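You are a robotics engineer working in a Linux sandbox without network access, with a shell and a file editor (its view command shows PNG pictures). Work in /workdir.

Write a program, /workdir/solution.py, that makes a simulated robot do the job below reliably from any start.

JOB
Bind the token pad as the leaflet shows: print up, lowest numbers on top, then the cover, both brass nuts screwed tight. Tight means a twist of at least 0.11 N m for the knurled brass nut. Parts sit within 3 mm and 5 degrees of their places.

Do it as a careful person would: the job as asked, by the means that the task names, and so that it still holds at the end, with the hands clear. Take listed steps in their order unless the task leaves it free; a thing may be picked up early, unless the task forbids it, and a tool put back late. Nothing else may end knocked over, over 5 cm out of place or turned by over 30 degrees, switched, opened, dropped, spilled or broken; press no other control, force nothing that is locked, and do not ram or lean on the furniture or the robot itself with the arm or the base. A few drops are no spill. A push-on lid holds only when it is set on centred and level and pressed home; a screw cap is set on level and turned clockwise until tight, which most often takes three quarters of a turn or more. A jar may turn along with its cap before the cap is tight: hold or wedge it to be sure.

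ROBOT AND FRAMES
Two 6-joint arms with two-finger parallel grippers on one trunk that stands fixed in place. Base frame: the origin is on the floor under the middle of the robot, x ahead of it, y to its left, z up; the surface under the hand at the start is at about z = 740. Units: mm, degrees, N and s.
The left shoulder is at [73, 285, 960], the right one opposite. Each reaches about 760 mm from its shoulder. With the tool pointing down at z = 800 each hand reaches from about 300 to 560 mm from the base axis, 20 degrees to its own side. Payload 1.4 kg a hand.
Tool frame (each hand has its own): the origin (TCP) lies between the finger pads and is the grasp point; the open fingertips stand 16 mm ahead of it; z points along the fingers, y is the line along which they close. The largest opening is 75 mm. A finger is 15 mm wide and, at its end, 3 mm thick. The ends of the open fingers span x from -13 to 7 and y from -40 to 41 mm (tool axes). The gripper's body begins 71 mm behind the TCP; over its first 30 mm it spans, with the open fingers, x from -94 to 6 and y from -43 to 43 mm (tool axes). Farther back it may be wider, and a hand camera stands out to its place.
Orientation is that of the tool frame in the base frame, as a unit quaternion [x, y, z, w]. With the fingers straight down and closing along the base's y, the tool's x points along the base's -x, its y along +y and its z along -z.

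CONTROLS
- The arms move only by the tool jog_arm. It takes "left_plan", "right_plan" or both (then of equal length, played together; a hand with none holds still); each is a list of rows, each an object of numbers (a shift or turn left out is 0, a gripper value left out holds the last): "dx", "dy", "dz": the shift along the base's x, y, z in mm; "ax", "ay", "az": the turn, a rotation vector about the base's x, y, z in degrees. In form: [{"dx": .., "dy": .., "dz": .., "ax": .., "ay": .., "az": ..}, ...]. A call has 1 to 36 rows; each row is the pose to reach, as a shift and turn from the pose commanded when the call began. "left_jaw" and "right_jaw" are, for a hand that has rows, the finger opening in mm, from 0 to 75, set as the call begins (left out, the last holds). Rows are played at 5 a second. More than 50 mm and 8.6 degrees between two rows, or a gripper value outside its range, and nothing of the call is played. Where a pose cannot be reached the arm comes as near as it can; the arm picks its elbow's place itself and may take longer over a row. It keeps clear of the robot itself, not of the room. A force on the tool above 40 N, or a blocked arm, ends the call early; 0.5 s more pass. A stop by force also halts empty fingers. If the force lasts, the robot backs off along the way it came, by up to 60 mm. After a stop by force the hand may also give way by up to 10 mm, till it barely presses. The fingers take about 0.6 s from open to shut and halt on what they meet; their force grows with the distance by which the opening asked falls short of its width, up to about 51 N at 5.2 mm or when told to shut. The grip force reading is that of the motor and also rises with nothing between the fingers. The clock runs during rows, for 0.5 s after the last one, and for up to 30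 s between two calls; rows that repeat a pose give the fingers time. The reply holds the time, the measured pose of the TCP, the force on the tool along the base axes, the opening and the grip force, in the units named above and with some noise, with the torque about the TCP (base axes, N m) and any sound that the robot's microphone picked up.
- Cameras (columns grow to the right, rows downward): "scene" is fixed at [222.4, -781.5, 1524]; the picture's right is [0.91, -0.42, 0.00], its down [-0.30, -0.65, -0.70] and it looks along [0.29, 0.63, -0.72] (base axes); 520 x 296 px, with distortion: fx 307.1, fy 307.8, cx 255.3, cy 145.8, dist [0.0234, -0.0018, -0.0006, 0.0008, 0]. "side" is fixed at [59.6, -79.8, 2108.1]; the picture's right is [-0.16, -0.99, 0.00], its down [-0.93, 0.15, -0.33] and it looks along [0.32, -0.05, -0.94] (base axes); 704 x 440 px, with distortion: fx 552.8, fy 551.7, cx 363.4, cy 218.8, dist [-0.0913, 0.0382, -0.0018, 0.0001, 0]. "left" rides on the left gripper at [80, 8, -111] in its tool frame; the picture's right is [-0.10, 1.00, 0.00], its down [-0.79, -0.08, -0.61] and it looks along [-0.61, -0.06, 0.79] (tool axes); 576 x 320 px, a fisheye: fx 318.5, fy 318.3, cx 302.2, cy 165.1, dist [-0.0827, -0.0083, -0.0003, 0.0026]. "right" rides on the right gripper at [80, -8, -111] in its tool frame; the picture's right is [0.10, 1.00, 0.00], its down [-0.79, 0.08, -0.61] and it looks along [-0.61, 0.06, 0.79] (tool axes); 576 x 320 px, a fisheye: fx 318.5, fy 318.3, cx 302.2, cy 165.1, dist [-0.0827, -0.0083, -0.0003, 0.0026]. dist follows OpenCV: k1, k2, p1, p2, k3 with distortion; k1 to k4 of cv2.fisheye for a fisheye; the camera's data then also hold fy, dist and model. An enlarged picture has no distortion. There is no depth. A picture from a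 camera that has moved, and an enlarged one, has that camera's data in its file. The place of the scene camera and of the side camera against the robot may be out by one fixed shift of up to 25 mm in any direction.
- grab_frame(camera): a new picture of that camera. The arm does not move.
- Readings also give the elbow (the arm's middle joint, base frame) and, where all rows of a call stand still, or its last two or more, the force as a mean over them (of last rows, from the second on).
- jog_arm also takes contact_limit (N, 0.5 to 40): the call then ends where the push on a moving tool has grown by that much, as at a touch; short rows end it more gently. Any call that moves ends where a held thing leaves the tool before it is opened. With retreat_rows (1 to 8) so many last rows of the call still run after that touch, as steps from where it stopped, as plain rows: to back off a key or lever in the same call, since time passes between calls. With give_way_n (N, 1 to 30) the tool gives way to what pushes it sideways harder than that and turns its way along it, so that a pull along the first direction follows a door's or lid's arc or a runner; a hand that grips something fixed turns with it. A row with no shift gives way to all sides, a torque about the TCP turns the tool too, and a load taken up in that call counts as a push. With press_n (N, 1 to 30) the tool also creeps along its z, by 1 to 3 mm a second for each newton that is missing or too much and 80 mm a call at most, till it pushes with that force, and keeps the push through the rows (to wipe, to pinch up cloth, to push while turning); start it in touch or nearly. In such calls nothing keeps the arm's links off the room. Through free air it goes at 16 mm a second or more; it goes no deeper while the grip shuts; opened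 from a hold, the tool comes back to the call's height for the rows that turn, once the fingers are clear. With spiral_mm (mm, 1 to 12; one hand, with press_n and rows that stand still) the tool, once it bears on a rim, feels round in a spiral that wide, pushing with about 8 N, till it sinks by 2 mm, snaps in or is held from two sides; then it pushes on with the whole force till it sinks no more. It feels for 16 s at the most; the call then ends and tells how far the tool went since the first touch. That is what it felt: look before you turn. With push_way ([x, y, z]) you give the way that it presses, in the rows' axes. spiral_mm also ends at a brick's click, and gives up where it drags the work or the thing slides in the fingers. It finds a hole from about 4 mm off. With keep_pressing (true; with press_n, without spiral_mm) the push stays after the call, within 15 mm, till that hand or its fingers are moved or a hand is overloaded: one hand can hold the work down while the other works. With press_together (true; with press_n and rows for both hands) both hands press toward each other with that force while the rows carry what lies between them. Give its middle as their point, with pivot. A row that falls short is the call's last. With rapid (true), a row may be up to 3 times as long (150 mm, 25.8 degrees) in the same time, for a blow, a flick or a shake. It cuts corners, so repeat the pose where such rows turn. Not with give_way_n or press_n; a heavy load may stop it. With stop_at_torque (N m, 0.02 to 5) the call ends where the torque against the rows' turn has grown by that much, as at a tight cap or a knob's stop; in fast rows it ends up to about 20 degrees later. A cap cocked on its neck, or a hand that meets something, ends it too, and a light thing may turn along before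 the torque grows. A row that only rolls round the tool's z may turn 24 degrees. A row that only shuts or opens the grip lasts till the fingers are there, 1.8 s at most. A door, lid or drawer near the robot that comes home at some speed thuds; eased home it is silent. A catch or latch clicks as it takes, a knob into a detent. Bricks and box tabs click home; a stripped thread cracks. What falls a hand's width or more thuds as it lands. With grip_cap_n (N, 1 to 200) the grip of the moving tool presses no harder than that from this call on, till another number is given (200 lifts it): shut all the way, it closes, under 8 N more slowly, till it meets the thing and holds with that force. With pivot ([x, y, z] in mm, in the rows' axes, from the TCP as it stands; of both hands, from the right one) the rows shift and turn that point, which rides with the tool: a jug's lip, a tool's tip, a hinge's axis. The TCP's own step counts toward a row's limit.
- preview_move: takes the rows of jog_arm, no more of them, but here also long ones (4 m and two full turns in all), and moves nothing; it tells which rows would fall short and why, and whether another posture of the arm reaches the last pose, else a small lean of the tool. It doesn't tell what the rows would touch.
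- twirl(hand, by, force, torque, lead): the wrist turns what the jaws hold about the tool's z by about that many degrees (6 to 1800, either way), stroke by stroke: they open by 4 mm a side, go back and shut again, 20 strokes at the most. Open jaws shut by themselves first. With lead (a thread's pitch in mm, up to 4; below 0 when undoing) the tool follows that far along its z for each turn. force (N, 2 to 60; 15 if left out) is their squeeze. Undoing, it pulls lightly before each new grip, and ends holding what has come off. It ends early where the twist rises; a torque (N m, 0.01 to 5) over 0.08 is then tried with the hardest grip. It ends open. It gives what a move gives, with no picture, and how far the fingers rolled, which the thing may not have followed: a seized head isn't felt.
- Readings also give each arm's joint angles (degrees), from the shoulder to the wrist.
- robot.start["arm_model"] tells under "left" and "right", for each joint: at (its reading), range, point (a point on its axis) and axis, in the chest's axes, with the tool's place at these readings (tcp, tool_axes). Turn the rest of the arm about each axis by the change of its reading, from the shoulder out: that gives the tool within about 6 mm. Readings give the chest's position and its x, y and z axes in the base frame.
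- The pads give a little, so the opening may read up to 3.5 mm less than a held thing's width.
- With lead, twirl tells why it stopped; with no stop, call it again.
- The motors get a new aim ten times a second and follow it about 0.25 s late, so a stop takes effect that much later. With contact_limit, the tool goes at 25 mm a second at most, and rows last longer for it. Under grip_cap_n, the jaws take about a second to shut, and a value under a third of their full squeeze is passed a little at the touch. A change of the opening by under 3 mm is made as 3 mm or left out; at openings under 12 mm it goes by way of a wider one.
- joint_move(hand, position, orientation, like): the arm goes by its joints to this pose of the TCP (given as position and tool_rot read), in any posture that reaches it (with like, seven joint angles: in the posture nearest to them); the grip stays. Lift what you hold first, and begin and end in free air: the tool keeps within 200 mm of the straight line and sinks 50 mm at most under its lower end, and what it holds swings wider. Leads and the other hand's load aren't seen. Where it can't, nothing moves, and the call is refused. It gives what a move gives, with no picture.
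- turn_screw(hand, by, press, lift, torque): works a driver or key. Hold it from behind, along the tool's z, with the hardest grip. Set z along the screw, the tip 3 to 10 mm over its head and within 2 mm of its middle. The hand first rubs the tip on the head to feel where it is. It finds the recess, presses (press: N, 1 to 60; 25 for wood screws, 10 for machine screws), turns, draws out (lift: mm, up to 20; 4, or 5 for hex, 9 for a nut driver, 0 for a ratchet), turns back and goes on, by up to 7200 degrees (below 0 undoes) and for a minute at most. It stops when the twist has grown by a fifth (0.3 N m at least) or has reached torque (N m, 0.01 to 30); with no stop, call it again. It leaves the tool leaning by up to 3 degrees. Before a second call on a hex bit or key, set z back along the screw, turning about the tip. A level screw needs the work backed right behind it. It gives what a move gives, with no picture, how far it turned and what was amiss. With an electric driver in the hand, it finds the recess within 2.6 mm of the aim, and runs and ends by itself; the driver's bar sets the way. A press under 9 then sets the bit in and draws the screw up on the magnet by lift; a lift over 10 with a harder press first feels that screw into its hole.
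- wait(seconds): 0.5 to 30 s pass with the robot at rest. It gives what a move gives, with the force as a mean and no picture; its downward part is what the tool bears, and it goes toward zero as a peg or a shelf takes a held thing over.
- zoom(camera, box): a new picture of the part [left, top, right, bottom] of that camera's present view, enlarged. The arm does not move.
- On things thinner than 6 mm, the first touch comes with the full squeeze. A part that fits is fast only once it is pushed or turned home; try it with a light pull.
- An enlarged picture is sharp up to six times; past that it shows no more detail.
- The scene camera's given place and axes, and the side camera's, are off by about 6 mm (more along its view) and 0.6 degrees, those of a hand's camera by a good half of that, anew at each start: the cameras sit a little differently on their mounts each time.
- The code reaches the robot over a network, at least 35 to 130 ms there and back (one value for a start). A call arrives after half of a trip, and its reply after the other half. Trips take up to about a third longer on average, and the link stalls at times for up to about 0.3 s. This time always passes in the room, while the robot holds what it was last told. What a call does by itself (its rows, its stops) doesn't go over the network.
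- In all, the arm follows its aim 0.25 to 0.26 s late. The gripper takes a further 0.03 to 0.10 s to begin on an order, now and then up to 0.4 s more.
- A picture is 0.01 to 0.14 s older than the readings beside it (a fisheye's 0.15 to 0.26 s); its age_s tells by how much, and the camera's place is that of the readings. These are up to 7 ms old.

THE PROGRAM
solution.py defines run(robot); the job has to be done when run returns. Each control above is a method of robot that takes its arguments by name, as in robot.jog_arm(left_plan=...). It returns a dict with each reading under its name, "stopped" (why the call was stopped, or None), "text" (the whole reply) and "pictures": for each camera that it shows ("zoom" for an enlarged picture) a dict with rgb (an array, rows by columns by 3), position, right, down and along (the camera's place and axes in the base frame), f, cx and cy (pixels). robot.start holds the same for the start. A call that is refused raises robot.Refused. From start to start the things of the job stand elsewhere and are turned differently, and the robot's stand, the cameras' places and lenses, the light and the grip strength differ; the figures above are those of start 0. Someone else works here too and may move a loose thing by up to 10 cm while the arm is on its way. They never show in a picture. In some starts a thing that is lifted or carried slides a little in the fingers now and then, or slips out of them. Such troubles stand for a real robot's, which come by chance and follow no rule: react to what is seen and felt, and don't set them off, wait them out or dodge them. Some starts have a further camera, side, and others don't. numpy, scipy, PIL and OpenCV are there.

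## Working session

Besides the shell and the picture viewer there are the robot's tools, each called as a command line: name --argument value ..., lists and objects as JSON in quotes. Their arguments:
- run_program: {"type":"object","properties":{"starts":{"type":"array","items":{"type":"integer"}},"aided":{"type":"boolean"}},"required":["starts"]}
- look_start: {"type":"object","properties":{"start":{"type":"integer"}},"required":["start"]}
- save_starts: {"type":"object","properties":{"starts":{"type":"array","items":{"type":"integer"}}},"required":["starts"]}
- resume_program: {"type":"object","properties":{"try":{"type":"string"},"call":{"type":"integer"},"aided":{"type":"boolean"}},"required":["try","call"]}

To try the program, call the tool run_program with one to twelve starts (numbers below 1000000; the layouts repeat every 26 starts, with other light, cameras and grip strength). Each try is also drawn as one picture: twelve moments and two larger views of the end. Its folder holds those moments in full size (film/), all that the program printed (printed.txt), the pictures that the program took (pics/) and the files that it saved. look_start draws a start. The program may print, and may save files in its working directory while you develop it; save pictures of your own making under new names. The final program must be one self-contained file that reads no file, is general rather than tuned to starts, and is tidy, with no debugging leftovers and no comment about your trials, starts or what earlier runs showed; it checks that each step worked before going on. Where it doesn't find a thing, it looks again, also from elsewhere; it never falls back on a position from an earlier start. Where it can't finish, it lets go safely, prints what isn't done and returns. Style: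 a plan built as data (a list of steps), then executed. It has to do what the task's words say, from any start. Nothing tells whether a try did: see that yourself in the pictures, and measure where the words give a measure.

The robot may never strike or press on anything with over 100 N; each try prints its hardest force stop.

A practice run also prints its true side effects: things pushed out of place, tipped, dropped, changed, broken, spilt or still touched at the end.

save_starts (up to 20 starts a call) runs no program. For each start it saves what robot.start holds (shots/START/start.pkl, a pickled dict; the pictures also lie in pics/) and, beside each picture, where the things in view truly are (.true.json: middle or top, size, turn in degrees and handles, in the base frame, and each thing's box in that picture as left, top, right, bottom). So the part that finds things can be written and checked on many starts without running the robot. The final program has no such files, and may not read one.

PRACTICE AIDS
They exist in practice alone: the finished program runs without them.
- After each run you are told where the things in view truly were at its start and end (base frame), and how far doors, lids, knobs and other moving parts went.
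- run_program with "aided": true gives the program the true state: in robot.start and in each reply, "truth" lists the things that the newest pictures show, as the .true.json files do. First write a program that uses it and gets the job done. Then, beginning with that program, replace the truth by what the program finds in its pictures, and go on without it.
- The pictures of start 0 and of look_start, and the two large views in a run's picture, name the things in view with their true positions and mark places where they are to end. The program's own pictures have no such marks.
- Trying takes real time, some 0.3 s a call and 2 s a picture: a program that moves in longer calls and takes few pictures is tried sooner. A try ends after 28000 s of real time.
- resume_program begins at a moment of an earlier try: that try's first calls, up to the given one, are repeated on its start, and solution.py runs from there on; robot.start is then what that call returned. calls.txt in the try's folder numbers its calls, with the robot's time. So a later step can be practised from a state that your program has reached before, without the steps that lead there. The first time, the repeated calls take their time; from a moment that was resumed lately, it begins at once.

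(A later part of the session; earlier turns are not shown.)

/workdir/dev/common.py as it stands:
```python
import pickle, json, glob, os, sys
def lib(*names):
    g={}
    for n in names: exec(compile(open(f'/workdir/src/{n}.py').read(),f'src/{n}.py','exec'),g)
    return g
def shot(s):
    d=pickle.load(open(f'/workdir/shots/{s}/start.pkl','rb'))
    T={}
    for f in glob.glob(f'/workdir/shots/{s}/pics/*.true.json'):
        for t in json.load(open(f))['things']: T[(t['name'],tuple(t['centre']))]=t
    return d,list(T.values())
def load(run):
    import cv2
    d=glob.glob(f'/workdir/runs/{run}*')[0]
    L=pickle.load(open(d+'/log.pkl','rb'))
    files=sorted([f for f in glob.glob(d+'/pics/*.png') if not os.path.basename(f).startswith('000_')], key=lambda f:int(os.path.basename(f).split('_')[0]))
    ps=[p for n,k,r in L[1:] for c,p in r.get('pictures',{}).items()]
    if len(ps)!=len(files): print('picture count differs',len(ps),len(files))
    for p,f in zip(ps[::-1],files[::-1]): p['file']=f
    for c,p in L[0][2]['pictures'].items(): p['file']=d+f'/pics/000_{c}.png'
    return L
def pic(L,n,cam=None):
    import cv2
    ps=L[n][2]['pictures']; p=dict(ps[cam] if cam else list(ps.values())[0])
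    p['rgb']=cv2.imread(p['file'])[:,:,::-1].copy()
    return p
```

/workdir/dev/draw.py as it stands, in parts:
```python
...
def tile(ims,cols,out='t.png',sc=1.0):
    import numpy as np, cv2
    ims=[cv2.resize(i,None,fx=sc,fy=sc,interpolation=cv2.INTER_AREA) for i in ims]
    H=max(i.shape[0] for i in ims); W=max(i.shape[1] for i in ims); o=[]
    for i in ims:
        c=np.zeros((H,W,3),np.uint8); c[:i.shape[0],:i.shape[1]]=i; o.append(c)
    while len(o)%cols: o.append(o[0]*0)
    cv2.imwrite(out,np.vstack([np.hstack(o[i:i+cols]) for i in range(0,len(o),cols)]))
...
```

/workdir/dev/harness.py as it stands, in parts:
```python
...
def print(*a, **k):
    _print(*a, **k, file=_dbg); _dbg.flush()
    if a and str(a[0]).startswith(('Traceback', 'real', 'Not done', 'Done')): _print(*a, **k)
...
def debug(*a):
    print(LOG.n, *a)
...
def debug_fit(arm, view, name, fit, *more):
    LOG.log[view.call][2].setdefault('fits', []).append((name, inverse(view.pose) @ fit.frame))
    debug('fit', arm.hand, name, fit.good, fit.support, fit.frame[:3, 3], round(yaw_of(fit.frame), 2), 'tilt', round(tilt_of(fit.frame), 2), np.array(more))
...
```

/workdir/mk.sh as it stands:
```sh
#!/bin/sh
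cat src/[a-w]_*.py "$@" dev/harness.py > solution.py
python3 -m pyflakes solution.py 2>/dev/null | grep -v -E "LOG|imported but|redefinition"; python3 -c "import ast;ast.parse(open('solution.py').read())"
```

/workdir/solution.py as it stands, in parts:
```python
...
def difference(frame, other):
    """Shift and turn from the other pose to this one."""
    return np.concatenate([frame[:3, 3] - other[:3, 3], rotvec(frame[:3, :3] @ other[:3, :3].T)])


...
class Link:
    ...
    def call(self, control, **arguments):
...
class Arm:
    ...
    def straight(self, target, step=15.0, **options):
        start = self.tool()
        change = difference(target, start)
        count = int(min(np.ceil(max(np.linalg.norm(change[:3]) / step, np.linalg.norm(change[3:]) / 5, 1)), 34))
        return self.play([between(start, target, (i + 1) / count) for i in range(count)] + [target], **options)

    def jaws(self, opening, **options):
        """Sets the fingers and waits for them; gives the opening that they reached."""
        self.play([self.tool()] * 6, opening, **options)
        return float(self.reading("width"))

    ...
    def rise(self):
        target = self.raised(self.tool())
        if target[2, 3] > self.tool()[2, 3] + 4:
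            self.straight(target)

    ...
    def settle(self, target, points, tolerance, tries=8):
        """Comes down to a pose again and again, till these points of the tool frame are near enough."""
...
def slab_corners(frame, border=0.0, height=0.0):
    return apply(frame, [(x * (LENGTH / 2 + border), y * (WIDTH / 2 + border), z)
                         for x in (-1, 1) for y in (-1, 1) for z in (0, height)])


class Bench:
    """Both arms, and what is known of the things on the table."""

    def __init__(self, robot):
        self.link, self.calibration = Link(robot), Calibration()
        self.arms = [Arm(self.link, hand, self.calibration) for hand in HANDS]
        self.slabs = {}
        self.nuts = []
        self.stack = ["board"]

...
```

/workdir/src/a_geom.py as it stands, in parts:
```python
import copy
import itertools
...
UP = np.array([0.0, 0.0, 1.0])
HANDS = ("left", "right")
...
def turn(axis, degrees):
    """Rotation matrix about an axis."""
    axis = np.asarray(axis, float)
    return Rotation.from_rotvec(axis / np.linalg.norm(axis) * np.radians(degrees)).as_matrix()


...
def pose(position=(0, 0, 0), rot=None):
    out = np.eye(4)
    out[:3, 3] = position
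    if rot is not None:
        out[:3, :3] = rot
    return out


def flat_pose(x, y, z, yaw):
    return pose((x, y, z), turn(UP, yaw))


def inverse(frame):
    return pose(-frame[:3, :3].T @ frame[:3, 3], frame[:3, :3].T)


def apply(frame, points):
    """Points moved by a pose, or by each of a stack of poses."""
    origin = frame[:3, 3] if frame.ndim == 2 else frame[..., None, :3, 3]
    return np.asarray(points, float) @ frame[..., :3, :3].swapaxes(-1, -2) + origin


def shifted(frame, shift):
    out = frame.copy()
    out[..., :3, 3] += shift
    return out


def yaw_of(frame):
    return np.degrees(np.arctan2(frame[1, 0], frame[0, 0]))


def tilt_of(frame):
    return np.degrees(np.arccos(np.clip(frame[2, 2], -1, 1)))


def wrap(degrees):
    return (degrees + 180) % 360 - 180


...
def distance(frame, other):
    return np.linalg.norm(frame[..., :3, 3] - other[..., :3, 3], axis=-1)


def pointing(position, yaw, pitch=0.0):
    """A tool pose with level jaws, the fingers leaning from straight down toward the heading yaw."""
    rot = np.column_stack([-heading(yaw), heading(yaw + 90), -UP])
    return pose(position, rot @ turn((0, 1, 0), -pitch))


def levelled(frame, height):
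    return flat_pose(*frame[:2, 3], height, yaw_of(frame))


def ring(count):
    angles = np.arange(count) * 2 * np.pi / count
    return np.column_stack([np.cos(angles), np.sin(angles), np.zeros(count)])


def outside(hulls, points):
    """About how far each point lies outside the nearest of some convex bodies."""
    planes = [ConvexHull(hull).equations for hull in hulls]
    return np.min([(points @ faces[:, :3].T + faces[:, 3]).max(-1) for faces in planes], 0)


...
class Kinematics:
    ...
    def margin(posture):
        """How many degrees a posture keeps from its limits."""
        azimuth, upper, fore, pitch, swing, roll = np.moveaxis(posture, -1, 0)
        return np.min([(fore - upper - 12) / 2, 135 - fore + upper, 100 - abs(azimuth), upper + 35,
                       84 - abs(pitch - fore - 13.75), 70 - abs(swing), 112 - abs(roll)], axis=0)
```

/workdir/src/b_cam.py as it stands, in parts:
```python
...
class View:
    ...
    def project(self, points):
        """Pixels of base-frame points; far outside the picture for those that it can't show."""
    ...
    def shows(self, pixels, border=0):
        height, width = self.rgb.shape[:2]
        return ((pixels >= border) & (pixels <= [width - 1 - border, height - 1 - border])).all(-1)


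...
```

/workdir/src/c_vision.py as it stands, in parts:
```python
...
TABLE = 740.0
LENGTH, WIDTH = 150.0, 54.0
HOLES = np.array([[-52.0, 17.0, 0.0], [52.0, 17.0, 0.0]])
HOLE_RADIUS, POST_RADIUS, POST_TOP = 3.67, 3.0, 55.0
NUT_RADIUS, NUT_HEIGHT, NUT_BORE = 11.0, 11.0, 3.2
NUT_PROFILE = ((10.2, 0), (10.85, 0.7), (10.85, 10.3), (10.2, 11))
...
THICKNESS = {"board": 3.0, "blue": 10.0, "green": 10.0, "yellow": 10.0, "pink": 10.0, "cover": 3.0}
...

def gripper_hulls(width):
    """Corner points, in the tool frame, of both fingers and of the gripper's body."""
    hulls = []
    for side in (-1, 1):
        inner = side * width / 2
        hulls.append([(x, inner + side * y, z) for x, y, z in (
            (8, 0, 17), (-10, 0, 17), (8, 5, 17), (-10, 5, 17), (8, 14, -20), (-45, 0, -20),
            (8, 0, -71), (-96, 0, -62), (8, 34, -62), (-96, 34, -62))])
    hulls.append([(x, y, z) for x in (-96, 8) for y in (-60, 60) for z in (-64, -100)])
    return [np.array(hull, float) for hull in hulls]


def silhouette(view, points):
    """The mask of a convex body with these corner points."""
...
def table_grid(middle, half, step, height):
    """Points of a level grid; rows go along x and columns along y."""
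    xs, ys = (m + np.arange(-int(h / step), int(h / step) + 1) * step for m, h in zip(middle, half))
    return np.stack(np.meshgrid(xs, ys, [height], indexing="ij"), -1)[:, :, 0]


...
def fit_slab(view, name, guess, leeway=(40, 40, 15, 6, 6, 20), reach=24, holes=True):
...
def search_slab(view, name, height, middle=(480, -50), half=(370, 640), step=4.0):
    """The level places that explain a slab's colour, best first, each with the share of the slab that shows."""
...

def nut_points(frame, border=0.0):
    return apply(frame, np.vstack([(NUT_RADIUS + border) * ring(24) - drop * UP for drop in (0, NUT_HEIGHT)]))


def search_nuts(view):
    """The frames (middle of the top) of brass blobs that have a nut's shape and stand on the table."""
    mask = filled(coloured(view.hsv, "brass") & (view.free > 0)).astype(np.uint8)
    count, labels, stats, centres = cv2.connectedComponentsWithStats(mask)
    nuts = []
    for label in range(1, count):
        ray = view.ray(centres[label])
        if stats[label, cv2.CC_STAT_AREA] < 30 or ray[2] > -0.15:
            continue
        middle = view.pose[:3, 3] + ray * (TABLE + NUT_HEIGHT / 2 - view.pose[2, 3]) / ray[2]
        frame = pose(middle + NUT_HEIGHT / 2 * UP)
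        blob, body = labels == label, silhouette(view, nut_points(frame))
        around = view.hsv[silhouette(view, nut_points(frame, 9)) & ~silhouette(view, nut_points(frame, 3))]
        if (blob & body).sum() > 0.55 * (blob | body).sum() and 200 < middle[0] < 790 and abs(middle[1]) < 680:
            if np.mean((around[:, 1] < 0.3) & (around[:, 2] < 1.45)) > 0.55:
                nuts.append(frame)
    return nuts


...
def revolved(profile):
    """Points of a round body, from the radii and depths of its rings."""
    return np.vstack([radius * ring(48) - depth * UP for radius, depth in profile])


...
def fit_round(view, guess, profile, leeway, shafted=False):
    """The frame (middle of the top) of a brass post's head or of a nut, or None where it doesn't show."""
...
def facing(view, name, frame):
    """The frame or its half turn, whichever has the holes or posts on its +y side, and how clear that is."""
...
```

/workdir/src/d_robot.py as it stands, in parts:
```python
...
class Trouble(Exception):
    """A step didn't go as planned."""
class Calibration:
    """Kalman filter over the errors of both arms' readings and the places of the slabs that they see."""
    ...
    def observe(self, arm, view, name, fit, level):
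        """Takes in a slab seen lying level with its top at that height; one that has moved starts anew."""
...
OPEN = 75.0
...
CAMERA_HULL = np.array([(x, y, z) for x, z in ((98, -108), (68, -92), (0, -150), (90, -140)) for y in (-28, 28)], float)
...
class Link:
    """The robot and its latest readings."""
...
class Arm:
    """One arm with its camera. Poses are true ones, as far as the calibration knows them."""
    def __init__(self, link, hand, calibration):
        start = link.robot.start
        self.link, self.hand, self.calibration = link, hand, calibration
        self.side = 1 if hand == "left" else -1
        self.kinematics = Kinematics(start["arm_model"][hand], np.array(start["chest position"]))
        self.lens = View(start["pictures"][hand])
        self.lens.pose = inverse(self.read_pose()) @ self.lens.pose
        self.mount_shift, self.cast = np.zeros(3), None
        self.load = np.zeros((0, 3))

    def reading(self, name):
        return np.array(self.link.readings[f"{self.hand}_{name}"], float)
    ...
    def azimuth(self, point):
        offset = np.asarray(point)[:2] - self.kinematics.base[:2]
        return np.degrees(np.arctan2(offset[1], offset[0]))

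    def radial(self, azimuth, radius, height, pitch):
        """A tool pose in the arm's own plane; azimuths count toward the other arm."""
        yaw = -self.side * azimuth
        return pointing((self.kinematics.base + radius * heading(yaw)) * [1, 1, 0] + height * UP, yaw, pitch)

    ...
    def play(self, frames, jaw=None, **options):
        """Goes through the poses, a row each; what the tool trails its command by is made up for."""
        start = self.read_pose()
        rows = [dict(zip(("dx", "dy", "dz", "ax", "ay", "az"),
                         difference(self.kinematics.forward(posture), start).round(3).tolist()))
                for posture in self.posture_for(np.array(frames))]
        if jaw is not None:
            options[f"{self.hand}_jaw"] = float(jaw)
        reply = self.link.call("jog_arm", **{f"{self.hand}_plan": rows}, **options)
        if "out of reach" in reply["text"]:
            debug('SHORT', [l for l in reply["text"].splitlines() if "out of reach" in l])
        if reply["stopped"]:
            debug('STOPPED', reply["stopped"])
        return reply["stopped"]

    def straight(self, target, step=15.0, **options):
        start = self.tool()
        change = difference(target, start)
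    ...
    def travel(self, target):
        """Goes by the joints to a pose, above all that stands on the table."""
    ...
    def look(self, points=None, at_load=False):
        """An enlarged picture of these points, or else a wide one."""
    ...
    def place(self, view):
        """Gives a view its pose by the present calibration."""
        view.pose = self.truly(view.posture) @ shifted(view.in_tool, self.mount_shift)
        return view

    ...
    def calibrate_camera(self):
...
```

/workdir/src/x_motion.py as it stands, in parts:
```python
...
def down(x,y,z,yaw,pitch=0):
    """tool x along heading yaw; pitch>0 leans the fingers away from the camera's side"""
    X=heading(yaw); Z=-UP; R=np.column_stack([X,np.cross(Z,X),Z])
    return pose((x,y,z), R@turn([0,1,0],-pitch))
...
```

```bash
cd /workdir && python3 - <<'E'
import re
p='src/d_robot.py'; s=open(p).read()
s=s.replace('''        self.load = np.zeros((0, 3))

    def reading''','''        self.carry(None)

    def carry(self, name, held=None):
        """Notes what the hand holds, and its frame in the tool's."""
        self.part, self.held = name, held
        self.load = np.zeros((0, 3)) if name is None else apply(held, body_of(name))

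    def has_hold(self):
        expected = 2 * NUT_RADIUS if self.part == "nut" else WIDTH
        return -5 < self.reading("width") - expected < 9 and self.reading("grip_force") > 4

    def reading''')
s=s.replace('''            debug('STOPPED', reply["stopped"])
        return reply["stopped"]
''','''            debug('STOPPED', reply["stopped"])
        if self.part and not self.has_hold():
            raise Trouble(f"the {self.part} slipped from the {self.hand} hand")
        return reply["stopped"]
''')
open(p,'w').write(s)
p='src/c_vision.py'; s=open(p).read()
s=s.replace('''def gripper_hulls(width):''','''def slab_corners(border=0.0, heights=(0.0,)):
    return np.array(list(itertools.product((-LENGTH / 2 - border, LENGTH / 2 + border),
                                           (-WIDTH / 2 - border, WIDTH / 2 + border), heights)))


def nut_points(border=0.0):
    return np.vstack([(NUT_RADIUS + border) * ring(24) - drop * UP for drop in (0, NUT_HEIGHT)])


def body_of(name):
    """The corner points of a part, in its own frame."""
    return nut_points() if name == "nut" else slab_corners(0, (0, -THICKNESS[name]))


def gripper_hulls(width):''')
s=s.replace('''def nut_points(frame, border=0.0):
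    return apply(frame, np.vstack([(NUT_RADIUS + border) * ring(24) - drop * UP for drop in (0, NUT_HEIGHT)]))


''','')
s=s.replace('''silhouette(view, nut_points(frame))
        around = view.hsv[silhouette(view, nut_points(frame, 9)) & ~silhouette(view, nut_points(frame, 3))]
''','''silhouette(view, apply(frame, nut_points()))
        wide, near = (silhouette(view, apply(frame, nut_points(border))) for border in (9, 3))
        around = view.hsv[wide & ~near]
''')
open(p,'w').write(s)
E
cat > src/e_bench.py <<'E'


# ----------------------------------------------------------- the workplace

WADS = ("blue", "green", "yellow", "pink")
REST = np.array([112.0, 40.0, 14.0])
LOOKOUTS = ((0, 270, 990, -5), (55, 270, 990, 0), (45, 340, 1000, 22), (15, 340, 1000, 22), (-20, 330, 1000, 22))


def top_points(length, width):
    return table_grid((0, 0), (1, 1), 1 / 12, 0)[:, ::3].reshape(-1, 3) * [length / 2, width / 2, 1]


class Bench:
    """Both arms, and what is known of the things on the table."""

    def __init__(self, robot):
        self.link, self.calibration = Link(robot), Calibration()
        self.arms = [Arm(self.link, hand, self.calibration) for hand in HANDS]
        self.slabs, self.nuts, self.rests = {}, [], []
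        self.stack, self.capped = ["board"], []

    def level(self, name):
        """The height at which a part's top is expected."""
        if name == "nut":
            return TABLE + NUT_HEIGHT
        if name in self.stack:
            return TABLE + sum(THICKNESS[below] for below in self.stack[:self.stack.index(name) + 1])
        raised = name == "cover" and (name not in self.slabs or self.slabs[name][2, 3] > TABLE + 10)
        return TABLE + THICKNESS[name] + raised * REST[2]

    def pad(self, above=0.0):
        """The frame of the pad's top, or one that much higher."""
        return levelled(self.slabs[self.stack[-1]], self.level(self.stack[-1]) + above)

    def heads(self, pad=None):
        """Where the posts end."""
        return apply(levelled(self.pad() if pad is None else pad, TABLE + POST_TOP), HOLES)

    def note(self, name, frame):
        if name == "nut":
            self.nuts = [other for other in self.nuts if distance(other, frame) > 21] + [frame]
            return
        self.slabs[name] = frame
        if name == "cover" and name not in self.stack and abs(frame[2, 3] - TABLE - REST[2] - THICKNESS[name]) < 5:
            self.rests = [other for other in self.rests if distance(other, frame) > 21] + [frame]

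    def forget(self, name, frame):
        self.slabs.pop(name, None)
        self.nuts = [other for other in self.nuts if name != "nut" or distance(other, frame) > 21]

    def obstacles(self, name, frame):
        """Points on all that stands on the table, but for the part that lies at this frame."""
        points = [apply(other, top_points(LENGTH, WIDTH)) for kind, other in self.slabs.items() if kind != name]
        points += [apply(other, nut_points()) for other in self.nuts if name != "nut" or distance(other, frame) > 21]
        points += [apply(rest, top_points(*REST[:2])) - THICKNESS["cover"] * UP for rest in self.rests
                   if name != "cover" or distance(rest, frame) > 21]
        if name != "board" and self.stack[-1] in self.slabs:
            points += [self.heads() - drop * UP for drop in np.arange(0, POST_TOP, 5)]
        return np.vstack([np.zeros((0, 3)), *points])

    def park(self, arm):
        parked = arm.radial(*LOOKOUTS[-1])
        if distance(arm.tool(), parked) > 30:
            arm.travel(parked)

    def go(self, arm, target):
        """Travels there, with the other arm out of the way."""
        self.park(next(other for other in self.arms if other is not arm))
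        arm.travel(target)

    # ---- looking

    def measure(self, arm, name, guess):
        """A close look at a part that lies about there; its frame, or None."""
        frame = self.measure_nut(arm, guess) if name == "nut" else self.measure_slab(arm, name, guess)
        if frame is not None:
            self.forget(name, guess)
            self.note(name, frame)
        return frame

    def measure_nut(self, arm, guess):
        guess = pose((*guess[:2, 3], self.level("nut")), guess[:3, :3])
        for _ in range(2):
            view = arm.look(apply(guess, nut_points(22)))
            frame = fit_round(view, guess, NUT_PROFILE, (30, 30, 0.05, 0.05, 0.05, 0.05))
            if frame is None or distance(frame, guess) < 12:
                break
            guess = frame
        return frame

    def measure_slab(self, arm, name, guess):
        for _ in range(2):
            view = arm.look(apply(guess, slab_corners(22, (0, 30 if name == "board" else 0))))
            places = search_slab(view, name, guess[2, 3], guess[:2, 3], (170, 170))
            if not places:
                return None
            guess = min((place for place, _ in places), key=lambda place: distance(place, guess))
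            fit = fit_slab(view, name, guess, (60, 60, 30, 6, 6, 20), 48)
            frame, clarity = facing(view, name, fit.frame)
            fit = fit_slab(view, name, frame, (60, 60, 30, 6, 6, 20), 8)
            debug_fit(arm, view, name, fit, places[0][1], clarity)
            if fit.good and clarity > 0.25:
                in_camera = inverse(view.pose) @ fit.frame
                if name != "cover" or name in self.stack:
                    self.calibration.observe(arm, view, name, fit, self.level(name))
                return arm.place(view).pose @ in_camera
            if view.shows(view.project(apply(guess, slab_corners()))).all():
                break
        return None

    def scan(self, arm, names):
        """Looks for these parts in a wide picture from where the arm is; gives the frames found, by name."""
        view, found = arm.look(), {}
        for name in names:
            if name == "nut":
                guesses = search_nuts(arm.place(view))
            else:
                guesses = [place for place, share in search_slab(arm.place(view), name, self.level(name)) if share > 0.5]
            for guess in guesses:
                if distance(guess, view.pose) < 620 and guess[0, 3] < 790 and (name == "nut" or name not in found):
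                    frame = self.measure(arm, name, guess)
                    if frame is not None:
                        found[name] = frame
        return found

    def survey(self):
        for arm in self.arms:
            self.park(arm)
        for arm in self.arms:
            arm.calibrate_camera()
            for lookout in LOOKOUTS:
                self.go(arm, arm.radial(*lookout))
                self.scan(arm, [*WADS, "board", "cover", "nut"])

    def overlooks(self, point):
        """Arms and poses from which that point shows well, best first."""
        for arm in sorted(self.arms, key=lambda arm: np.linalg.norm((point - arm.kinematics.base)[:2])):
            radius = np.linalg.norm((point - arm.kinematics.base)[:2])
            for swing, height in ((0, 900), (16, 960), (-16, 930)):
                tool = arm.radial(swing - arm.side * arm.azimuth(point), np.clip(radius - 70, 230, 470), height,
                                  np.clip((radius - 500) / 8, 0, 25))
                if radius < 800 and arm.margin(tool) > 0:
                    yield arm, tool

    def locate(self, name, hint):
        """A part's present frame: where it was seen last, or else wherever it is."""
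        for arm, tool in itertools.islice(self.overlooks(hint[:3, 3]), 3) if hint is not None else ():
            self.go(arm, tool)
            frame = self.measure(arm, name, hint)
            frame = self.scan(arm, [name]).get(name) if frame is None else frame
            if frame is not None:
                return frame
        if hint is not None:
            self.forget(name, hint)
        for arm, lookout in itertools.product(self.arms, LOOKOUTS):
            self.go(arm, arm.radial(*lookout))
            frame = self.scan(arm, [name]).get(name)
            if frame is not None:
                return frame
        raise Trouble(f"the {name} is nowhere to be seen")
E
cat > src/f_plan.py <<'E'


# --------------------------------------------------------- choosing a grasp

Move = collections.namedtuple("Move", "arm grip end")
LIFT = 76.0
SPOTS = np.array([flat_pose(x, y, TABLE, yaw) for x in range(280, 541, 30) for y in range(-360, 361, 30)
                  for yaw in range(0, 360, 20)])


def grasp_pose(offset, yaw, pitch, depth):
    """The tool in a part's frame, with the fingertips that far along its x and that deep beside it."""
    tool = pointing((0, 0, 0), yaw, pitch)
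    lowest = apply(tool, [(7, 0, 16), (-8, 0, 16)])[:, 2].min()
    contact = apply(tool, (7 * np.clip(pitch / 45, -1, 1), 0, 16))
    return shifted(tool, [offset - contact[0], -contact[1], -depth - lowest])


def grasps(name, height, exact):
    """The ways to take a part with its top at that height, and how awkward each is.
    Exact ones hold it squarely and leave the camera a steep view, as the posts call for."""
    if name == "nut":
        depth = 8.5
        ways = itertools.product([0], range(0, 360, 20), [0], [0] if exact else (0, 15, 28, 38, 45))
    else:
        depth = 7.5 if name in WADS else 6.0 if height > TABLE + 10 else 4.0
        ways = itertools.product(range(-20, 21, 20) if exact else range(-60, 61, 20), (0, 180),
                                 [0] if exact else (0, -14, 14, -27, 27),
                                 (-8, 0, 8, 16) if exact else (-10, 0, 10, 20, 30, 38, 45))
    ways = list(ways)
    return (np.array([grasp_pose(offset, yaw + skew, pitch, depth) for offset, yaw, skew, pitch in ways]),
            np.array([0.3 * abs(offset) + 0.6 * abs(pitch) + 2.5 * abs(skew) for offset, _, skew, pitch in ways]))


def efforts(arms, frames, grips, lift=LIFT):
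    """By arm, frame and grip: how near to its limits the arm works there; infinite where it can't."""
    tools = frames[:, None] @ grips
    margins = np.array([np.minimum(arm.margin(tools), arm.margin(shifted(tools, lift * UP)) + 4) for arm in arms])
    return np.where(margins > 4, 2.5 * np.maximum(20 - margins, 0), np.inf)


def clearance(tool, obstacles):
    """How far the open hand keeps from these points."""
    points = apply(inverse(tool), obstacles)
    return outside([*gripper_hulls(OPEN), CAMERA_HULL], points[np.linalg.norm(points, axis=1) < 230]).min(initial=99)


def free_spots(bench, name, frame):
    """Places on the table where there is room to lay the part down."""
    spots = shifted(SPOTS, (NUT_HEIGHT if name == "nut" else THICKNESS[name]) * UP)
    obstacles = bench.obstacles(name, frame)
    room = cKDTree(obstacles[:, :2]).query(
        apply(spots, [(x, 0, 0) for x in ([0] if name == "nut" else (-55, -28, 0, 28, 55))])[..., :2])[0].min(1)
    keep = room > 52
    if name != "board":
        keep &= np.linalg.norm(spots[:, None, :2, 3] - bench.heads()[:, :2], axis=2).min(1) > 110
    return spots[keep], 0.3 * np.maximum(80 - room[keep], 0)


def best_move(bench, name, frame, ends, costs, exact):
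    """The handiest way to carry a part to one of these frames, each with its own cost; None if there is none."""
    grips, awkward = grasps(name, frame[2, 3], exact)
    obstacles = bench.obstacles(name, frame)
    posts = np.vstack([HOLES + rise * UP for rise in np.arange(5, POST_TOP, 5)])
    start = awkward + efforts(bench.arms, frame[None], grips)
    usable = [i for i in np.flatnonzero(np.isfinite(start).any((0, 1))) if clearance(frame @ grips[i], obstacles) > 2.5
              and (name != "board" or clearance(grips[i], posts) > 2.5)]
    usable = sorted(usable, key=lambda i: start[:, 0, i].min())[:40]
    if not usable or not len(ends):
        return None
    total = start[..., usable] + efforts(bench.arms, ends, grips[usable]) + costs[:, None]
    for index in np.argsort(total, axis=None)[:600]:
        hand, end, way = np.unravel_index(index, total.shape)
        grip = grips[usable[way]]
        if np.isfinite(total[hand, end, way]) and (exact or clearance(ends[end] @ grip, obstacles) > 5):
            debug('move', name, exact, HANDS[hand], round(total[hand, end, way]), 'grip', grip[:3, 3], round(yaw_of(grip) + 180), round(180 - tilt_of(grip)), 'to', ends[end][:3, 3], round(yaw_of(ends[end])))
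            return Move(bench.arms[hand], grip, ends[end])
    return None


def next_move(bench, name, frame, goals):
    """The move that takes a part to one of its goals, or else to a spot from where one move will;
    and whether it is the last."""
    move = best_move(bench, name, frame, goals, np.zeros(len(goals)), True)
    if move:
        return move, True
    spots, costs = free_spots(bench, name, frame)
    grips, awkward = grasps(name, TABLE, True)
    onward = (awkward + efforts(bench.arms, spots, grips) + efforts(bench.arms, goals, grips).min(1)[:, None]).min((0, 2))
    onward = np.minimum(onward, 300 + np.linalg.norm(spots[:, :2, 3] - [330, 0], axis=1))
    return best_move(bench, name, frame, spots, costs + onward + 0.05 * distance(spots, frame), False), False


def site_costs(bench, sites):
    """How awkward it is to build the pad on a board that lies at each of these frames."""
    grips, awkward = grasps("blue", TABLE, True)
    costs = (awkward + efforts(bench.arms, shifted(sites, 10 * UP), grips, 90)).min((0, 2))
    for hole in HOLES:
        costs += efforts(bench.arms, sites @ pose(hole + POST_TOP * UP), grasps("nut", TABLE, True)[0][::3], 50).min((0, 2))
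    return costs
E
sed -i 's/^import copy/import collections\nimport copy/' src/a_geom.py
cat > dev/t_plan.py <<'E'
from common import *
import numpy as np, time
np.set_printoptions(suppress=True,precision=0,linewidth=190)
G=lib('a_geom','b_cam','c_vision','d_robot','e_bench','f_plan'); globals().update(G)
LINES=[]
G['debug']=lambda *a: LINES.append(a)
class R:
    class Refused(Exception): pass
def bench(s):
    d,T=shot(s); r=R(); r.start=d; b=Bench(r)
    for t in T:
        F=flat_pose(*t['centre'][:2],t['foot_top_z'][1],t['yaw']); n=t['name']
        if 'nut' in n: b.note('nut',F)
        elif 'wad' in n: b.note(n.split()[0],F)
        elif 'pad cover' in n: b.note('cover',F)
        elif 'board' in n: b.note('board',levelled(F,743))
    return b
if __name__=='__main__':
  for s in range(26):
    b=bench(s); t=time.time(); c=site_costs(b,b.pad()[None])[0]; out=[f'{s:2d} board {b.pad()[:2,3]} cost {c:.0f}']
    if c>30:
        spots,costs=free_spots(b,'board',b.pad()); sc=site_costs(b,spots)
        m=best_move(b,'board',b.pad(),spots,costs+3*sc+0.1*distance(spots,b.pad()),False)
        if m: out.append(f'-> {m.end[:2,3]} turn {wrap(yaw_of(m.end)-yaw_of(b.pad())):.0f} c{site_costs(b,m.end[None])[0]:.0f}'); b.slabs['board']=m.end
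        else: out.append('NO BOARD MOVE')
    for name in (*WADS,'cover','nut','nut'):
        F=b.nuts[0] if name=='nut' else b.slabs[name]; o=name[:2]+':'
        for k in range(4):
            goals=np.array([pose(b.heads()[len(b.capped)]+5*UP,turn(UP,y)) for y in range(0,360,20)]) if name=='nut' else b.pad(THICKNESS[name])[None]
            m,last=next_move(b,name,F,goals)
            if not m: o+='FAIL'; break
            sk=wrap(2*yaw_of(m.grip))/2 if name!='nut' else 0
            o+=f"{m.arm.hand[0].upper()}{180-tilt_of(m.grip):.0f}"+(f's{sk:.0f}' if abs(sk)>1 else '')
            if last: break
            b.forget(name,F); F=m.end; b.note(name,F)
        b.forget(name,F)
        if name=='nut': b.capped.append(1)
        else: P=b.pad(THICKNESS[name]); b.slabs.pop(b.stack[-1]); b.stack.append(name); b.slabs[name]=P
        out.append(o)
    print(*out,f'{time.time()-t:.0f}s')
E
cd dev && python3 t_plan.py
```

```text
 0 board [ 492. -178.] cost 4 bl:R45R0 gr:R0 ye:R0 pi:R8 co:R45s-14R0 nu:L38R0 nu:R45R0 1s
 1 board [453.  80.] cost 38 -> [400. 120.] turn 64 c0 bl:L38L0 gr:R10s14L0 ye:L0 pi:R0L0 co:L45L0 nu:L0 nu:L45L0 2s
 2 board [ 316. -337.] cost 14 bl:R0 gr:R0 ye:L10R8 pi:R45s-27R8 co:R45R0 nu:L28R0 nu:R28R0 2s
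 3 board [437. -53.] cost inf -> [430. -60.] turn 92 c0 bl:L38R0 gr:R0 ye:L16 pi:R8 co:R45R0 nu:L0R0 nu:R0 1s
 4 board [ 306. -128.] cost 0 bl:L45s14R0 gr:R16 ye:L8 pi:R10R0 co:R45s-14R0 nu:L0 nu:R0 1s
 5 board [401. -98.] cost 0 bl:L38R0 gr:R16 ye:L16 pi:R10R0 co:L38R0 nu:L45R0 nu:R0 1s
 6 board [480. -13.] cost inf -> [460.  60.] turn -112 c0 bl:L8 gr:L16 ye:L0 pi:R16 co:R45s-14L0 nu:L0 nu:R0L0 1s
 7 board [ 545. -218.] cost inf -> [ 520. -240.] turn 158 c0 bl:FAIL gr:R0 ye:L20R0 pi:R0 co:L45R0 nu:L0R0 nu:R28R0 2s
 8 board [374. -71.] cost 0 bl:L8 gr:R0R0 ye:L16 pi:R45R0 co:R16 nu:L28R0 nu:R0 1s
 9 board [509. -59.] cost inf -> [370.   0.] turn -79 c0 bl:L16 gr:R0R0 ye:L0 pi:R45s27R8 co:L45L0 nu:L0 nu:R0 1s
10 board [ 576. -226.] cost inf -> [ 460. -150.] turn -73 c0 bl:R0 gr:R0 ye:L10R0 pi:R0 co:L45R8 nu:R0 nu:R0 1s
11 board [ 426. -150.] cost 0 bl:L45s27R0 gr:R0 ye:L0R0 pi:R8 co:R45R0 nu:L0R0 nu:R38R0 1s
12 board [336.   1.] cost 0 bl:L16 gr:R0R0 ye:L0 pi:R45s-14R0 co:L45L0 nu:L28L0 nu:R0 1s
13 board [472. -68.] cost 40 -> [400. -60.] turn 0 c0 bl:L10R0 gr:R0 ye:L0R0 pi:R45R0 co:R45s-14R0 nu:L0R0 nu:R0 2s
14 board [ 482. -190.] cost 13 bl:L45R0 gr:R0 ye:R8 pi:R45s-27R0 co:L45s14R0 nu:R0 nu:R0 1s
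15 board [ 400. -106.] cost 0 bl:L45R0 gr:R0R0 ye:L8 pi:R45R0 co:R45s-27R0 nu:R0 nu:R38R0 1s
16 board [519. -85.] cost inf -> [ 490. -150.] turn 176 c0 bl:R8 gr:R0 ye:R0 pi:R16 co:R45s-14R0 nu:L0R0 nu:R45R0 1s
17 board [516. -98.] cost inf -> [430. -90.] turn -61 c0 bl:L16 gr:R0R0 ye:R16 pi:R0 co:FAIL nu:L0R0 nu:R0 1s
18 board [434. 162.] cost 2 bl:L38L0 gr:R0L8 ye:L0L0 pi:R45L0 co:R30L0 nu:L0 nu:R28L0 2s
19 board [485.  65.] cost 53 -> [460.  60.] turn -168 c0 bl:L45L0 gr:R16 ye:L0 pi:R38L0 co:L45L0 nu:L0 nu:L0 1s
20 board [478. -94.] cost 26 bl:FAIL gr:R0R8 ye:L0R8 pi:R20R8 co:R45s-27R8 nu:R0 nu:R28R0 2s
21 board [463.   4.] cost 84 -> [460. -60.] turn -149 c0 bl:L30R8 gr:R0 ye:L0R0 pi:R45s-27R0 co:R45R0 nu:L0R0 nu:R15R0 2s
22 board [ 463. -104.] cost 12 bl:L38R0 gr:R0 ye:L0R8 pi:R30R8 co:R10R8 nu:L0R0 nu:R0 2s
23 board [424. 137.] cost 0 bl:L16 gr:R0L0 ye:L0 pi:R45s27L0 co:R45s-14L0 nu:L38L0 nu:R0L0 1s
24 board [ 498. -142.] cost inf -> [ 490. -150.] turn -147 c0 bl:L20R8 gr:R0 ye:R8 pi:R0 co:R45s-27R8 nu:L45R0 nu:R0 1s
25 board [474. 164.] cost 14 bl:L30L0 gr:R0L0 ye:L45s-14L0 pi:R10L8 co:R45L8 nu:L0 nu:R38L0 2s
```

```bash
cd /workdir && cat > src/g_work.py <<'E'


# ---------------------------------------------------------- handling parts

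GRIP = 20.0
VANTAGES = np.array(sorted(itertools.product(range(-80, 81, 10), range(-80, 81, 10), (0, 20, 40)), key=np.linalg.norm))


def height_of(name):
    return NUT_HEIGHT if name == "nut" else THICKNESS[name]


def inspect(arm):
    """Measures how the part sits in the hand; gives how far it is from where it was taken to sit."""
    before = arm.held
    guess = arm.tool() @ before
    if arm.part == "nut":
        view = arm.look(apply(guess, nut_points(10)), at_load=True)
        frame = fit_round(view, view.pose @ inverse(view.pose) @ arm.tool() @ before, NUT_PROFILE, (6, 1, 0.05, 0.05, 0.05, 0.05))
    else:
        view = arm.look(apply(guess, slab_corners(12)), at_load=True)
        fit = fit_slab(view, arm.part, arm.tool() @ before, (30, 30, 20, 12, 12, 20), 48)
        fit = fit_slab(view, arm.part, fit.frame, (10, 10, 10, 5, 5, 5), 8)
        debug_fit(arm, view, arm.part, fit)
        frame = fit.frame if fit.good else None
    if frame is None:
        return None
    arm.carry(arm.part, inverse(arm.tool()) @ frame)
    debug('inhand', difference(inverse(before) @ arm.held, np.eye(4)))
    return np.linalg.norm(arm.load - apply(before, body_of(arm.part)), axis=1).max()


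def take(bench, name, frame, move):
    """Picks the part up, if it still lies where the move expects it."""
    arm, planned = move.arm, frame
    bench.go(arm, arm.raised(frame @ move.grip))
    for gap in (18, 0):
        frame = bench.measure(arm, name, frame)
        if frame is None or distance(frame, planned) > 14 or abs(wrap(yaw_of(frame) - yaw_of(planned))) > 7:
            raise Trouble(f"the {name} isn't where it was")
        target = frame @ move.grip
        if gap:
            arm.straight(shifted(target, gap * UP))
    miss = difference(arm.tool(), target)
    if np.linalg.norm(miss[:2]) > (1.0 if name == "nut" else 2.0) or np.linalg.norm(miss[3:]) > 1.2:
        arm.settle(shifted(target, 12 * UP), [[0, 0, 16]], 0.8 if name == "nut" else 1.6)
    arm.straight(target, 4)
    debug('at grasp', difference(arm.tool(), target), arm.reading('wrist_force'))
    if arm.tool()[2, 3] > target[2, 3] + 1.8:
        arm.straight(shifted(arm.tool(), -1.8 * UP))
    if arm.tool()[2, 3] > target[2, 3] + 4:
        raise Trouble(f"the fingers don't get down beside the {name}")
    arm.jaws(0, grip_cap_n=GRIP)
    debug('shut', difference(arm.tool(), target), arm.reading('width'), arm.reading('grip_force'))
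    squared = frame if name == "nut" else frame @ pose(rot=turn(UP, wrap(2 * yaw_of(move.grip)) / 2 * 0.7))
    arm.carry(name, inverse(arm.tool()) @ squared)
    bench.forget(name, frame)
    arm.straight(shifted(arm.tool(), 20 * UP), 5)
    arm.rise()
    inspect(arm)


def lower(arm, end):
    """Sets the part down at that frame and opens the hand."""
    target = end @ inverse(arm.held)
    tips = apply(target, [(x, y, 16) for x in (-8, 7) for y in (-WIDTH / 2, WIDTH / 2)])[:, 2].min()
    target = shifted(target, max(end[2, 3] - height_of(arm.part) + 1.0 - tips, 0.3) * UP)
    if arm.tool()[2, 3] > target[2, 3] + 14:
        arm.straight(shifted(target, 10 * UP), 10)
    arm.straight(target, 4)
    debug('lowered', difference(arm.tool(), target), arm.reading('wrist_force'))
    arm.carry(None)
    arm.jaws(OPEN)
    arm.straight(shifted(arm.tool(), 20 * UP), 7)
    arm.rise()


def lay_down(bench, arm, end):
    """Lays the part on the table there; gives the frame at which it is then found."""
    name = arm.part
    bench.go(arm, arm.raised(end @ inverse(arm.held)))
    inspect(arm)
    lower(arm, end)
    bench.note(name, end)
    frame = bench.measure(arm, name, end)
    return bench.locate(name, end) if frame is None else frame


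def fetch(bench, name, frame, goals):
    """Gets the part into a hand that can take it to one of the goals; gives that move."""
    for _ in range(4):
        move, last = next_move(bench, name, frame, goals)
        if move is None:
            raise Trouble(f"no hand can take the {name} where it lies")
        take(bench, name, frame, move)
        if last:
            return move
        frame = lay_down(bench, move.arm, move.end)
    raise Trouble(f"the {name} doesn't come to lie handily")


def vantage(arm, tool, heads):
    """The pose nearest to that one from which the camera sees these post heads past the load."""
    tools = shifted(np.tile(tool, (len(VANTAGES), 1, 1)), VANTAGES)
    local = (heads - tools[:, None, :3, 3]) @ tool[:3, :3]
    eye = arm.lens.pose[:3, 3]
    sights = eye + np.linspace(0.2, 1, 40)[:, None, None, None] * (local - eye)
    free = outside([*gripper_hulls(float(arm.reading("width"))), arm.load], sights).min((0, 2)) > 9
    shown = arm.lens.shows(arm.lens.project(local), 12).all(1)
    fine = np.flatnonzero(free & shown & (arm.margin(tools) > 6))
    if not len(fine):
        raise Trouble("the posts can't be seen past the hand")
    return tools[fine[0]]


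def sight_head(arm, head):
    view = arm.look(apply(pose(head), revolved([(13, -6), (13, 10)])))
    frame = fit_round(view, pose(head), POST_PROFILE, (10, 10, 0.01, 0.01, 0.01, 0.01), shafted=True)
    return None if frame is None else frame[:3, 3]


def sight_posts(arm, heads):
    """A level frame midway between the posts' heads, set like the pad's; None if they aren't about there."""
    seen = [sight_head(arm, head) for head in heads]
    if any(point is None for point in seen):
        return None
    eye, span = apply(arm.tool(), arm.lens.pose[:3, 3]), seen[1] - seen[0]
    middle = eye + (np.mean(seen, 0) - eye) * np.linalg.norm(HOLES[1] - HOLES[0]) / np.linalg.norm(span)
    debug('posts', np.linalg.norm(span), middle - heads.mean(0))
    if abs(middle[2] - heads[0, 2]) > 3.5:
        return None
    return flat_pose(*middle, np.degrees(np.arctan2(span[1], span[0]))) @ pose(-HOLES.mean(0))


def thread(bench, arm):
    """Brings the slab's holes over the posts and a good way down on them."""
    name, top = arm.part, bench.stack[-1]
    for _ in range(5):
        over = levelled(bench.pad(), TABLE + POST_TOP + THICKNESS[name] + 18)
        bench.go(arm, vantage(arm, over @ inverse(arm.held), bench.heads()))
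        if inspect(arm) is None:
            raise Trouble(f"the {name} can't be made out in the hand")
        posts = sight_posts(arm, bench.heads())
        if posts is None:
            if bench.measure(arm, top, bench.pad()) is None:
                break
            continue
        bench.slabs[top] = levelled(posts, bench.level(top))
        target = shifted(posts, (THICKNESS[name] + 4.5) * UP) @ inverse(arm.held)
        arm.settle(target, apply(arm.held, HOLES), 0.5)
        slid = inspect(arm)
        if slid is None or slid > 1.2:
            continue
        target = shifted(target, -12 * UP)
        arm.straight(target, 2)
        miss = difference(arm.tool(), target)
        debug('entered', miss, arm.reading('wrist_force'))
        slid = inspect(arm)
        if miss[2] < 3 and slid is not None and slid < 3:
            return
        arm.straight(shifted(arm.tool(), 20 * UP), 5)
    raise Trouble(f"the {name} doesn't go onto the posts")


def stack(bench, name):
    if name not in bench.slabs:
        bench.locate(name, None)
    arm = fetch(bench, name, bench.slabs[name], bench.pad(THICKNESS[name])[None]).arm
    thread(bench, arm)
    seat = levelled(arm.tool() @ arm.held, bench.level(bench.stack[-1]) + THICKNESS[name])
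    lower(arm, seat)
    del bench.slabs[bench.stack[-1]]
    bench.stack.append(name)
    bench.note(name, seat)
    frame = bench.measure(arm, name, seat)
    debug('stacked', None if frame is None else difference(frame, seat))
E
cat > dev/e8.py <<'E'

def run(robot):
    b=Bench(robot)
    b.survey(); checkpoint(b,'survey')
    debug('nuts',[n[:3,3] for n in b.nuts])
    for name in (*WADS,'cover'):
        stack(b,name); checkpoint(b,name)
E
python3 - <<'E'
p='/workdir/dev/harness.py'; s=open(p).read()
s+='''def checkpoint(b, tag):
    b.link.call('wait', seconds=0.5)
    state = dict(call=LOG.n + BASE, bench={k: v for k, v in vars(b).items() if k not in ('link', 'arms', 'calibration')}, cal=vars(b.calibration),
                 arms=[{k: v for k, v in vars(a).items() if k not in ('link', 'calibration', 'kinematics', 'lens')} for a in b.arms],
                 kin=[vars(a.kinematics) for a in b.arms], lens=[{**vars(a.lens), 'rgb': a.lens.rgb.shape} for a in b.arms])
    _pickle.dump(state, open(f'ck_{tag}.pkl', 'wb')); debug('CHECKPOINT', tag, state['call'])
BASE = 0
def restore(robot):
    import base64, zlib
    global BASE
    st = _pickle.loads(zlib.decompress(base64.b64decode(STATE))); BASE = st['call']
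    def make(cls, d):
        o = cls.__new__(cls); vars(o).update(d); return o
    b = make(Bench, st['bench']); b.link = Link(robot); b.calibration = make(Calibration, st['cal'])
    b.arms = [make(Arm, {**a, 'link': b.link, 'calibration': b.calibration, 'kinematics': make(Kinematics, k), 'lens': make(View, {**l, 'rgb': np.zeros(l['rgb'])})})
              for a, k, l in zip(st['arms'], st['kin'], st['lens'])]
    return b
'''
open(p,'w').write(s)
E
cat > rs.sh <<'E'
#!/bin/sh
# rs.sh run tag extra.py... : build with an embedded checkpoint
run=$1; tag=$2; shift; shift
./mk.sh "$@"
python3 - $run $tag <<'P'
import sys,glob,pickle,base64,zlib
f=glob.glob(f'runs/{sys.argv[1]}*/ck_{sys.argv[2]}.pkl')[0]; raw=open(f,'rb').read()
open('solution.py','a').write('STATE = %r\n'%base64.b64encode(zlib.compress(raw)).decode())
print(f,'call',pickle.loads(raw)['call'])
P
E
chmod +x rs.sh; ./mk.sh dev/e8.py
```

```text
(no output)
```

run_program --starts '[0,4]'

```text
start 0: the program ran to its end; ended at 122 s after 104 calls; force stops 0; side effects: vr pad blue is still touched; picture: runs/013_start0/film.png
truly, at the start (base frame, mm): back board middle [492.0, -178.0, 767.0], turned -77.0 degrees; blue token wad middle [608.0, 23.0, 745.0], turned -124.0 degrees; green token wad middle [321.0, -291.0, 745.0], turned 174.0 degrees; yellow token wad middle [329.0, -61.0, 745.0], turned 60.0 degrees; pink token wad middle [480.0, -463.0, 745.0], turned -11.0 degrees; red pad cover middle [601.0, -179.0, 755.0], turned -84.0 degrees; knurled brass nut middle [648.0, 178.0, 745.0], turned -53.0 degrees; knurled brass nut middle [663.0, -483.0, 745.0], turned 33.0 degrees; cover rest middle [601.0, -179.0, 747.0], turned -84.0 degrees
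truly, at the end (base frame, mm): back board middle [492.0, -178.0, 767.0], turned -77.0 degrees; blue token wad middle [271.0, 94.0, 839.0], turned -160.0 degrees; green token wad middle [321.0, -291.0, 745.0], turned 174.0 degrees; yellow token wad middle [329.0, -61.0, 745.0], turned 60.0 degrees; pink token wad middle [480.0, -463.0, 745.0], turned -11.0 degrees; red pad cover middle [601.0, -179.0, 755.0], turned -84.0 degrees; knurled brass nut middle [648.0, 178.0, 745.0], turned -53.0 degrees; knurled brass nut middle [663.0, -483.0, 745.0], turned 33.0 degrees; cover rest middle [601.0, -179.0, 747.0], turned -84.0 degrees
Traceback (most recent call last):
  File "solution.py", line 1348, in run
    _run(L)
    ~~~~^^^
  File "solution.py", line 1318, in run
    stack(b,name); checkpoint(b,name)
    ~~~~~^^^^^^^^
  File "solution.py", line 1303, in stack
    arm = fetch(bench, name, bench.slabs[name], bench.pad(THICKNESS[name])[None]).arm
          ~~~~~^^^^^^^^^^^^^^^^^^^^^^^^^^^^^^^^^^^^^^^^^^^^^^^^^^^^^^^^^^^^^^^^^^
  File "solution.py", line 1233, in fetch
    frame = lay_down(bench, move.arm, move.end)
  File "solution.py", line 1216, in lay_down
    bench.go(arm, arm.raised(end @ inverse(arm.held)))
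    ~~~~~~~~^^^^^^^^^^^^^^^^^^^^^^^^^^^^^^^^^^^^^^^^^^
  File "solution.py", line 944, in go
    arm.travel(target)
    ~~~~~~~~~~^^^^^^^^
  File "solution.py", line 787, in travel
    raise Trouble(f"the {self.hand} hand doesn't get to where it should")
<run_path>.Trouble: the right hand doesn't get to where it should

real 119 calls 104

start 4: the program ran to its end; ended at 96 s after 90 calls; force stops 0; side effects: none; picture: runs/013_start4/film.png
truly, at the start (base frame, mm): back board middle [306.0, -128.0, 767.0], turned -129.0 degrees; blue token wad middle [628.0, 156.0, 745.0], turned -88.0 degrees; green token wad middle [553.0, -471.0, 745.0], turned 143.0 degrees; yellow token wad middle [435.0, 115.0, 745.0], turned 90.0 degrees; pink token wad middle [576.0, -175.0, 745.0], turned 118.0 degrees; red pad cover middle [610.0, -10.0, 755.0], turned -90.0 degrees; knurled brass nut middle [457.0, 386.0, 745.0], turned 126.0 degrees; knurled brass nut middle [457.0, -80.0, 745.0], turned -7.0 degrees
truly, at the end (base frame, mm): back board middle [306.0, -128.0, 767.0], turned -129.0 degrees; blue token wad middle [571.0, 235.0, 745.0], turned -86.0 degrees; green token wad middle [553.0, -471.0, 745.0], turned 143.0 degrees; yellow token wad middle [435.0, 115.0, 745.0], turned 90.0 degrees; pink token wad middle [576.0, -175.0, 745.0], turned 118.0 degrees; red pad cover middle [610.0, -10.0, 755.0], turned -90.0 degrees; knurled brass nut middle [457.0, 386.0, 745.0], turned 126.0 degrees; knurled brass nut middle [457.0, -80.0, 745.0], turned -7.0 degrees; cover rest middle [610.0, -10.0, 747.0], turned -90.0 degrees; leaflet middle [826.0, -119.0, 873.0], turned -88.0 degrees
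Traceback (most recent call last):
  File "solution.py", line 1348, in run
    _run(L)
    ~~~~^^^
  File "solution.py", line 1318, in run
    stack(b,name); checkpoint(b,name)
    ~~~~~^^^^^^^^
  File "solution.py", line 1303, in stack
    arm = fetch(bench, name, bench.slabs[name], bench.pad(THICKNESS[name])[None]).arm
          ~~~~~^^^^^^^^^^^^^^^^^^^^^^^^^^^^^^^^^^^^^^^^^^^^^^^^^^^^^^^^^^^^^^^^^^
  File "solution.py", line 1230, in fetch
    take(bench, name, frame, move)
    ~~~~^^^^^^^^^^^^^^^^^^^^^^^^^^
  File "solution.py", line 1175, in take
    raise Trouble(f"the {name} isn't where it was")
<run_path>.Trouble: the blue isn't where it was

real 101 calls 90
```

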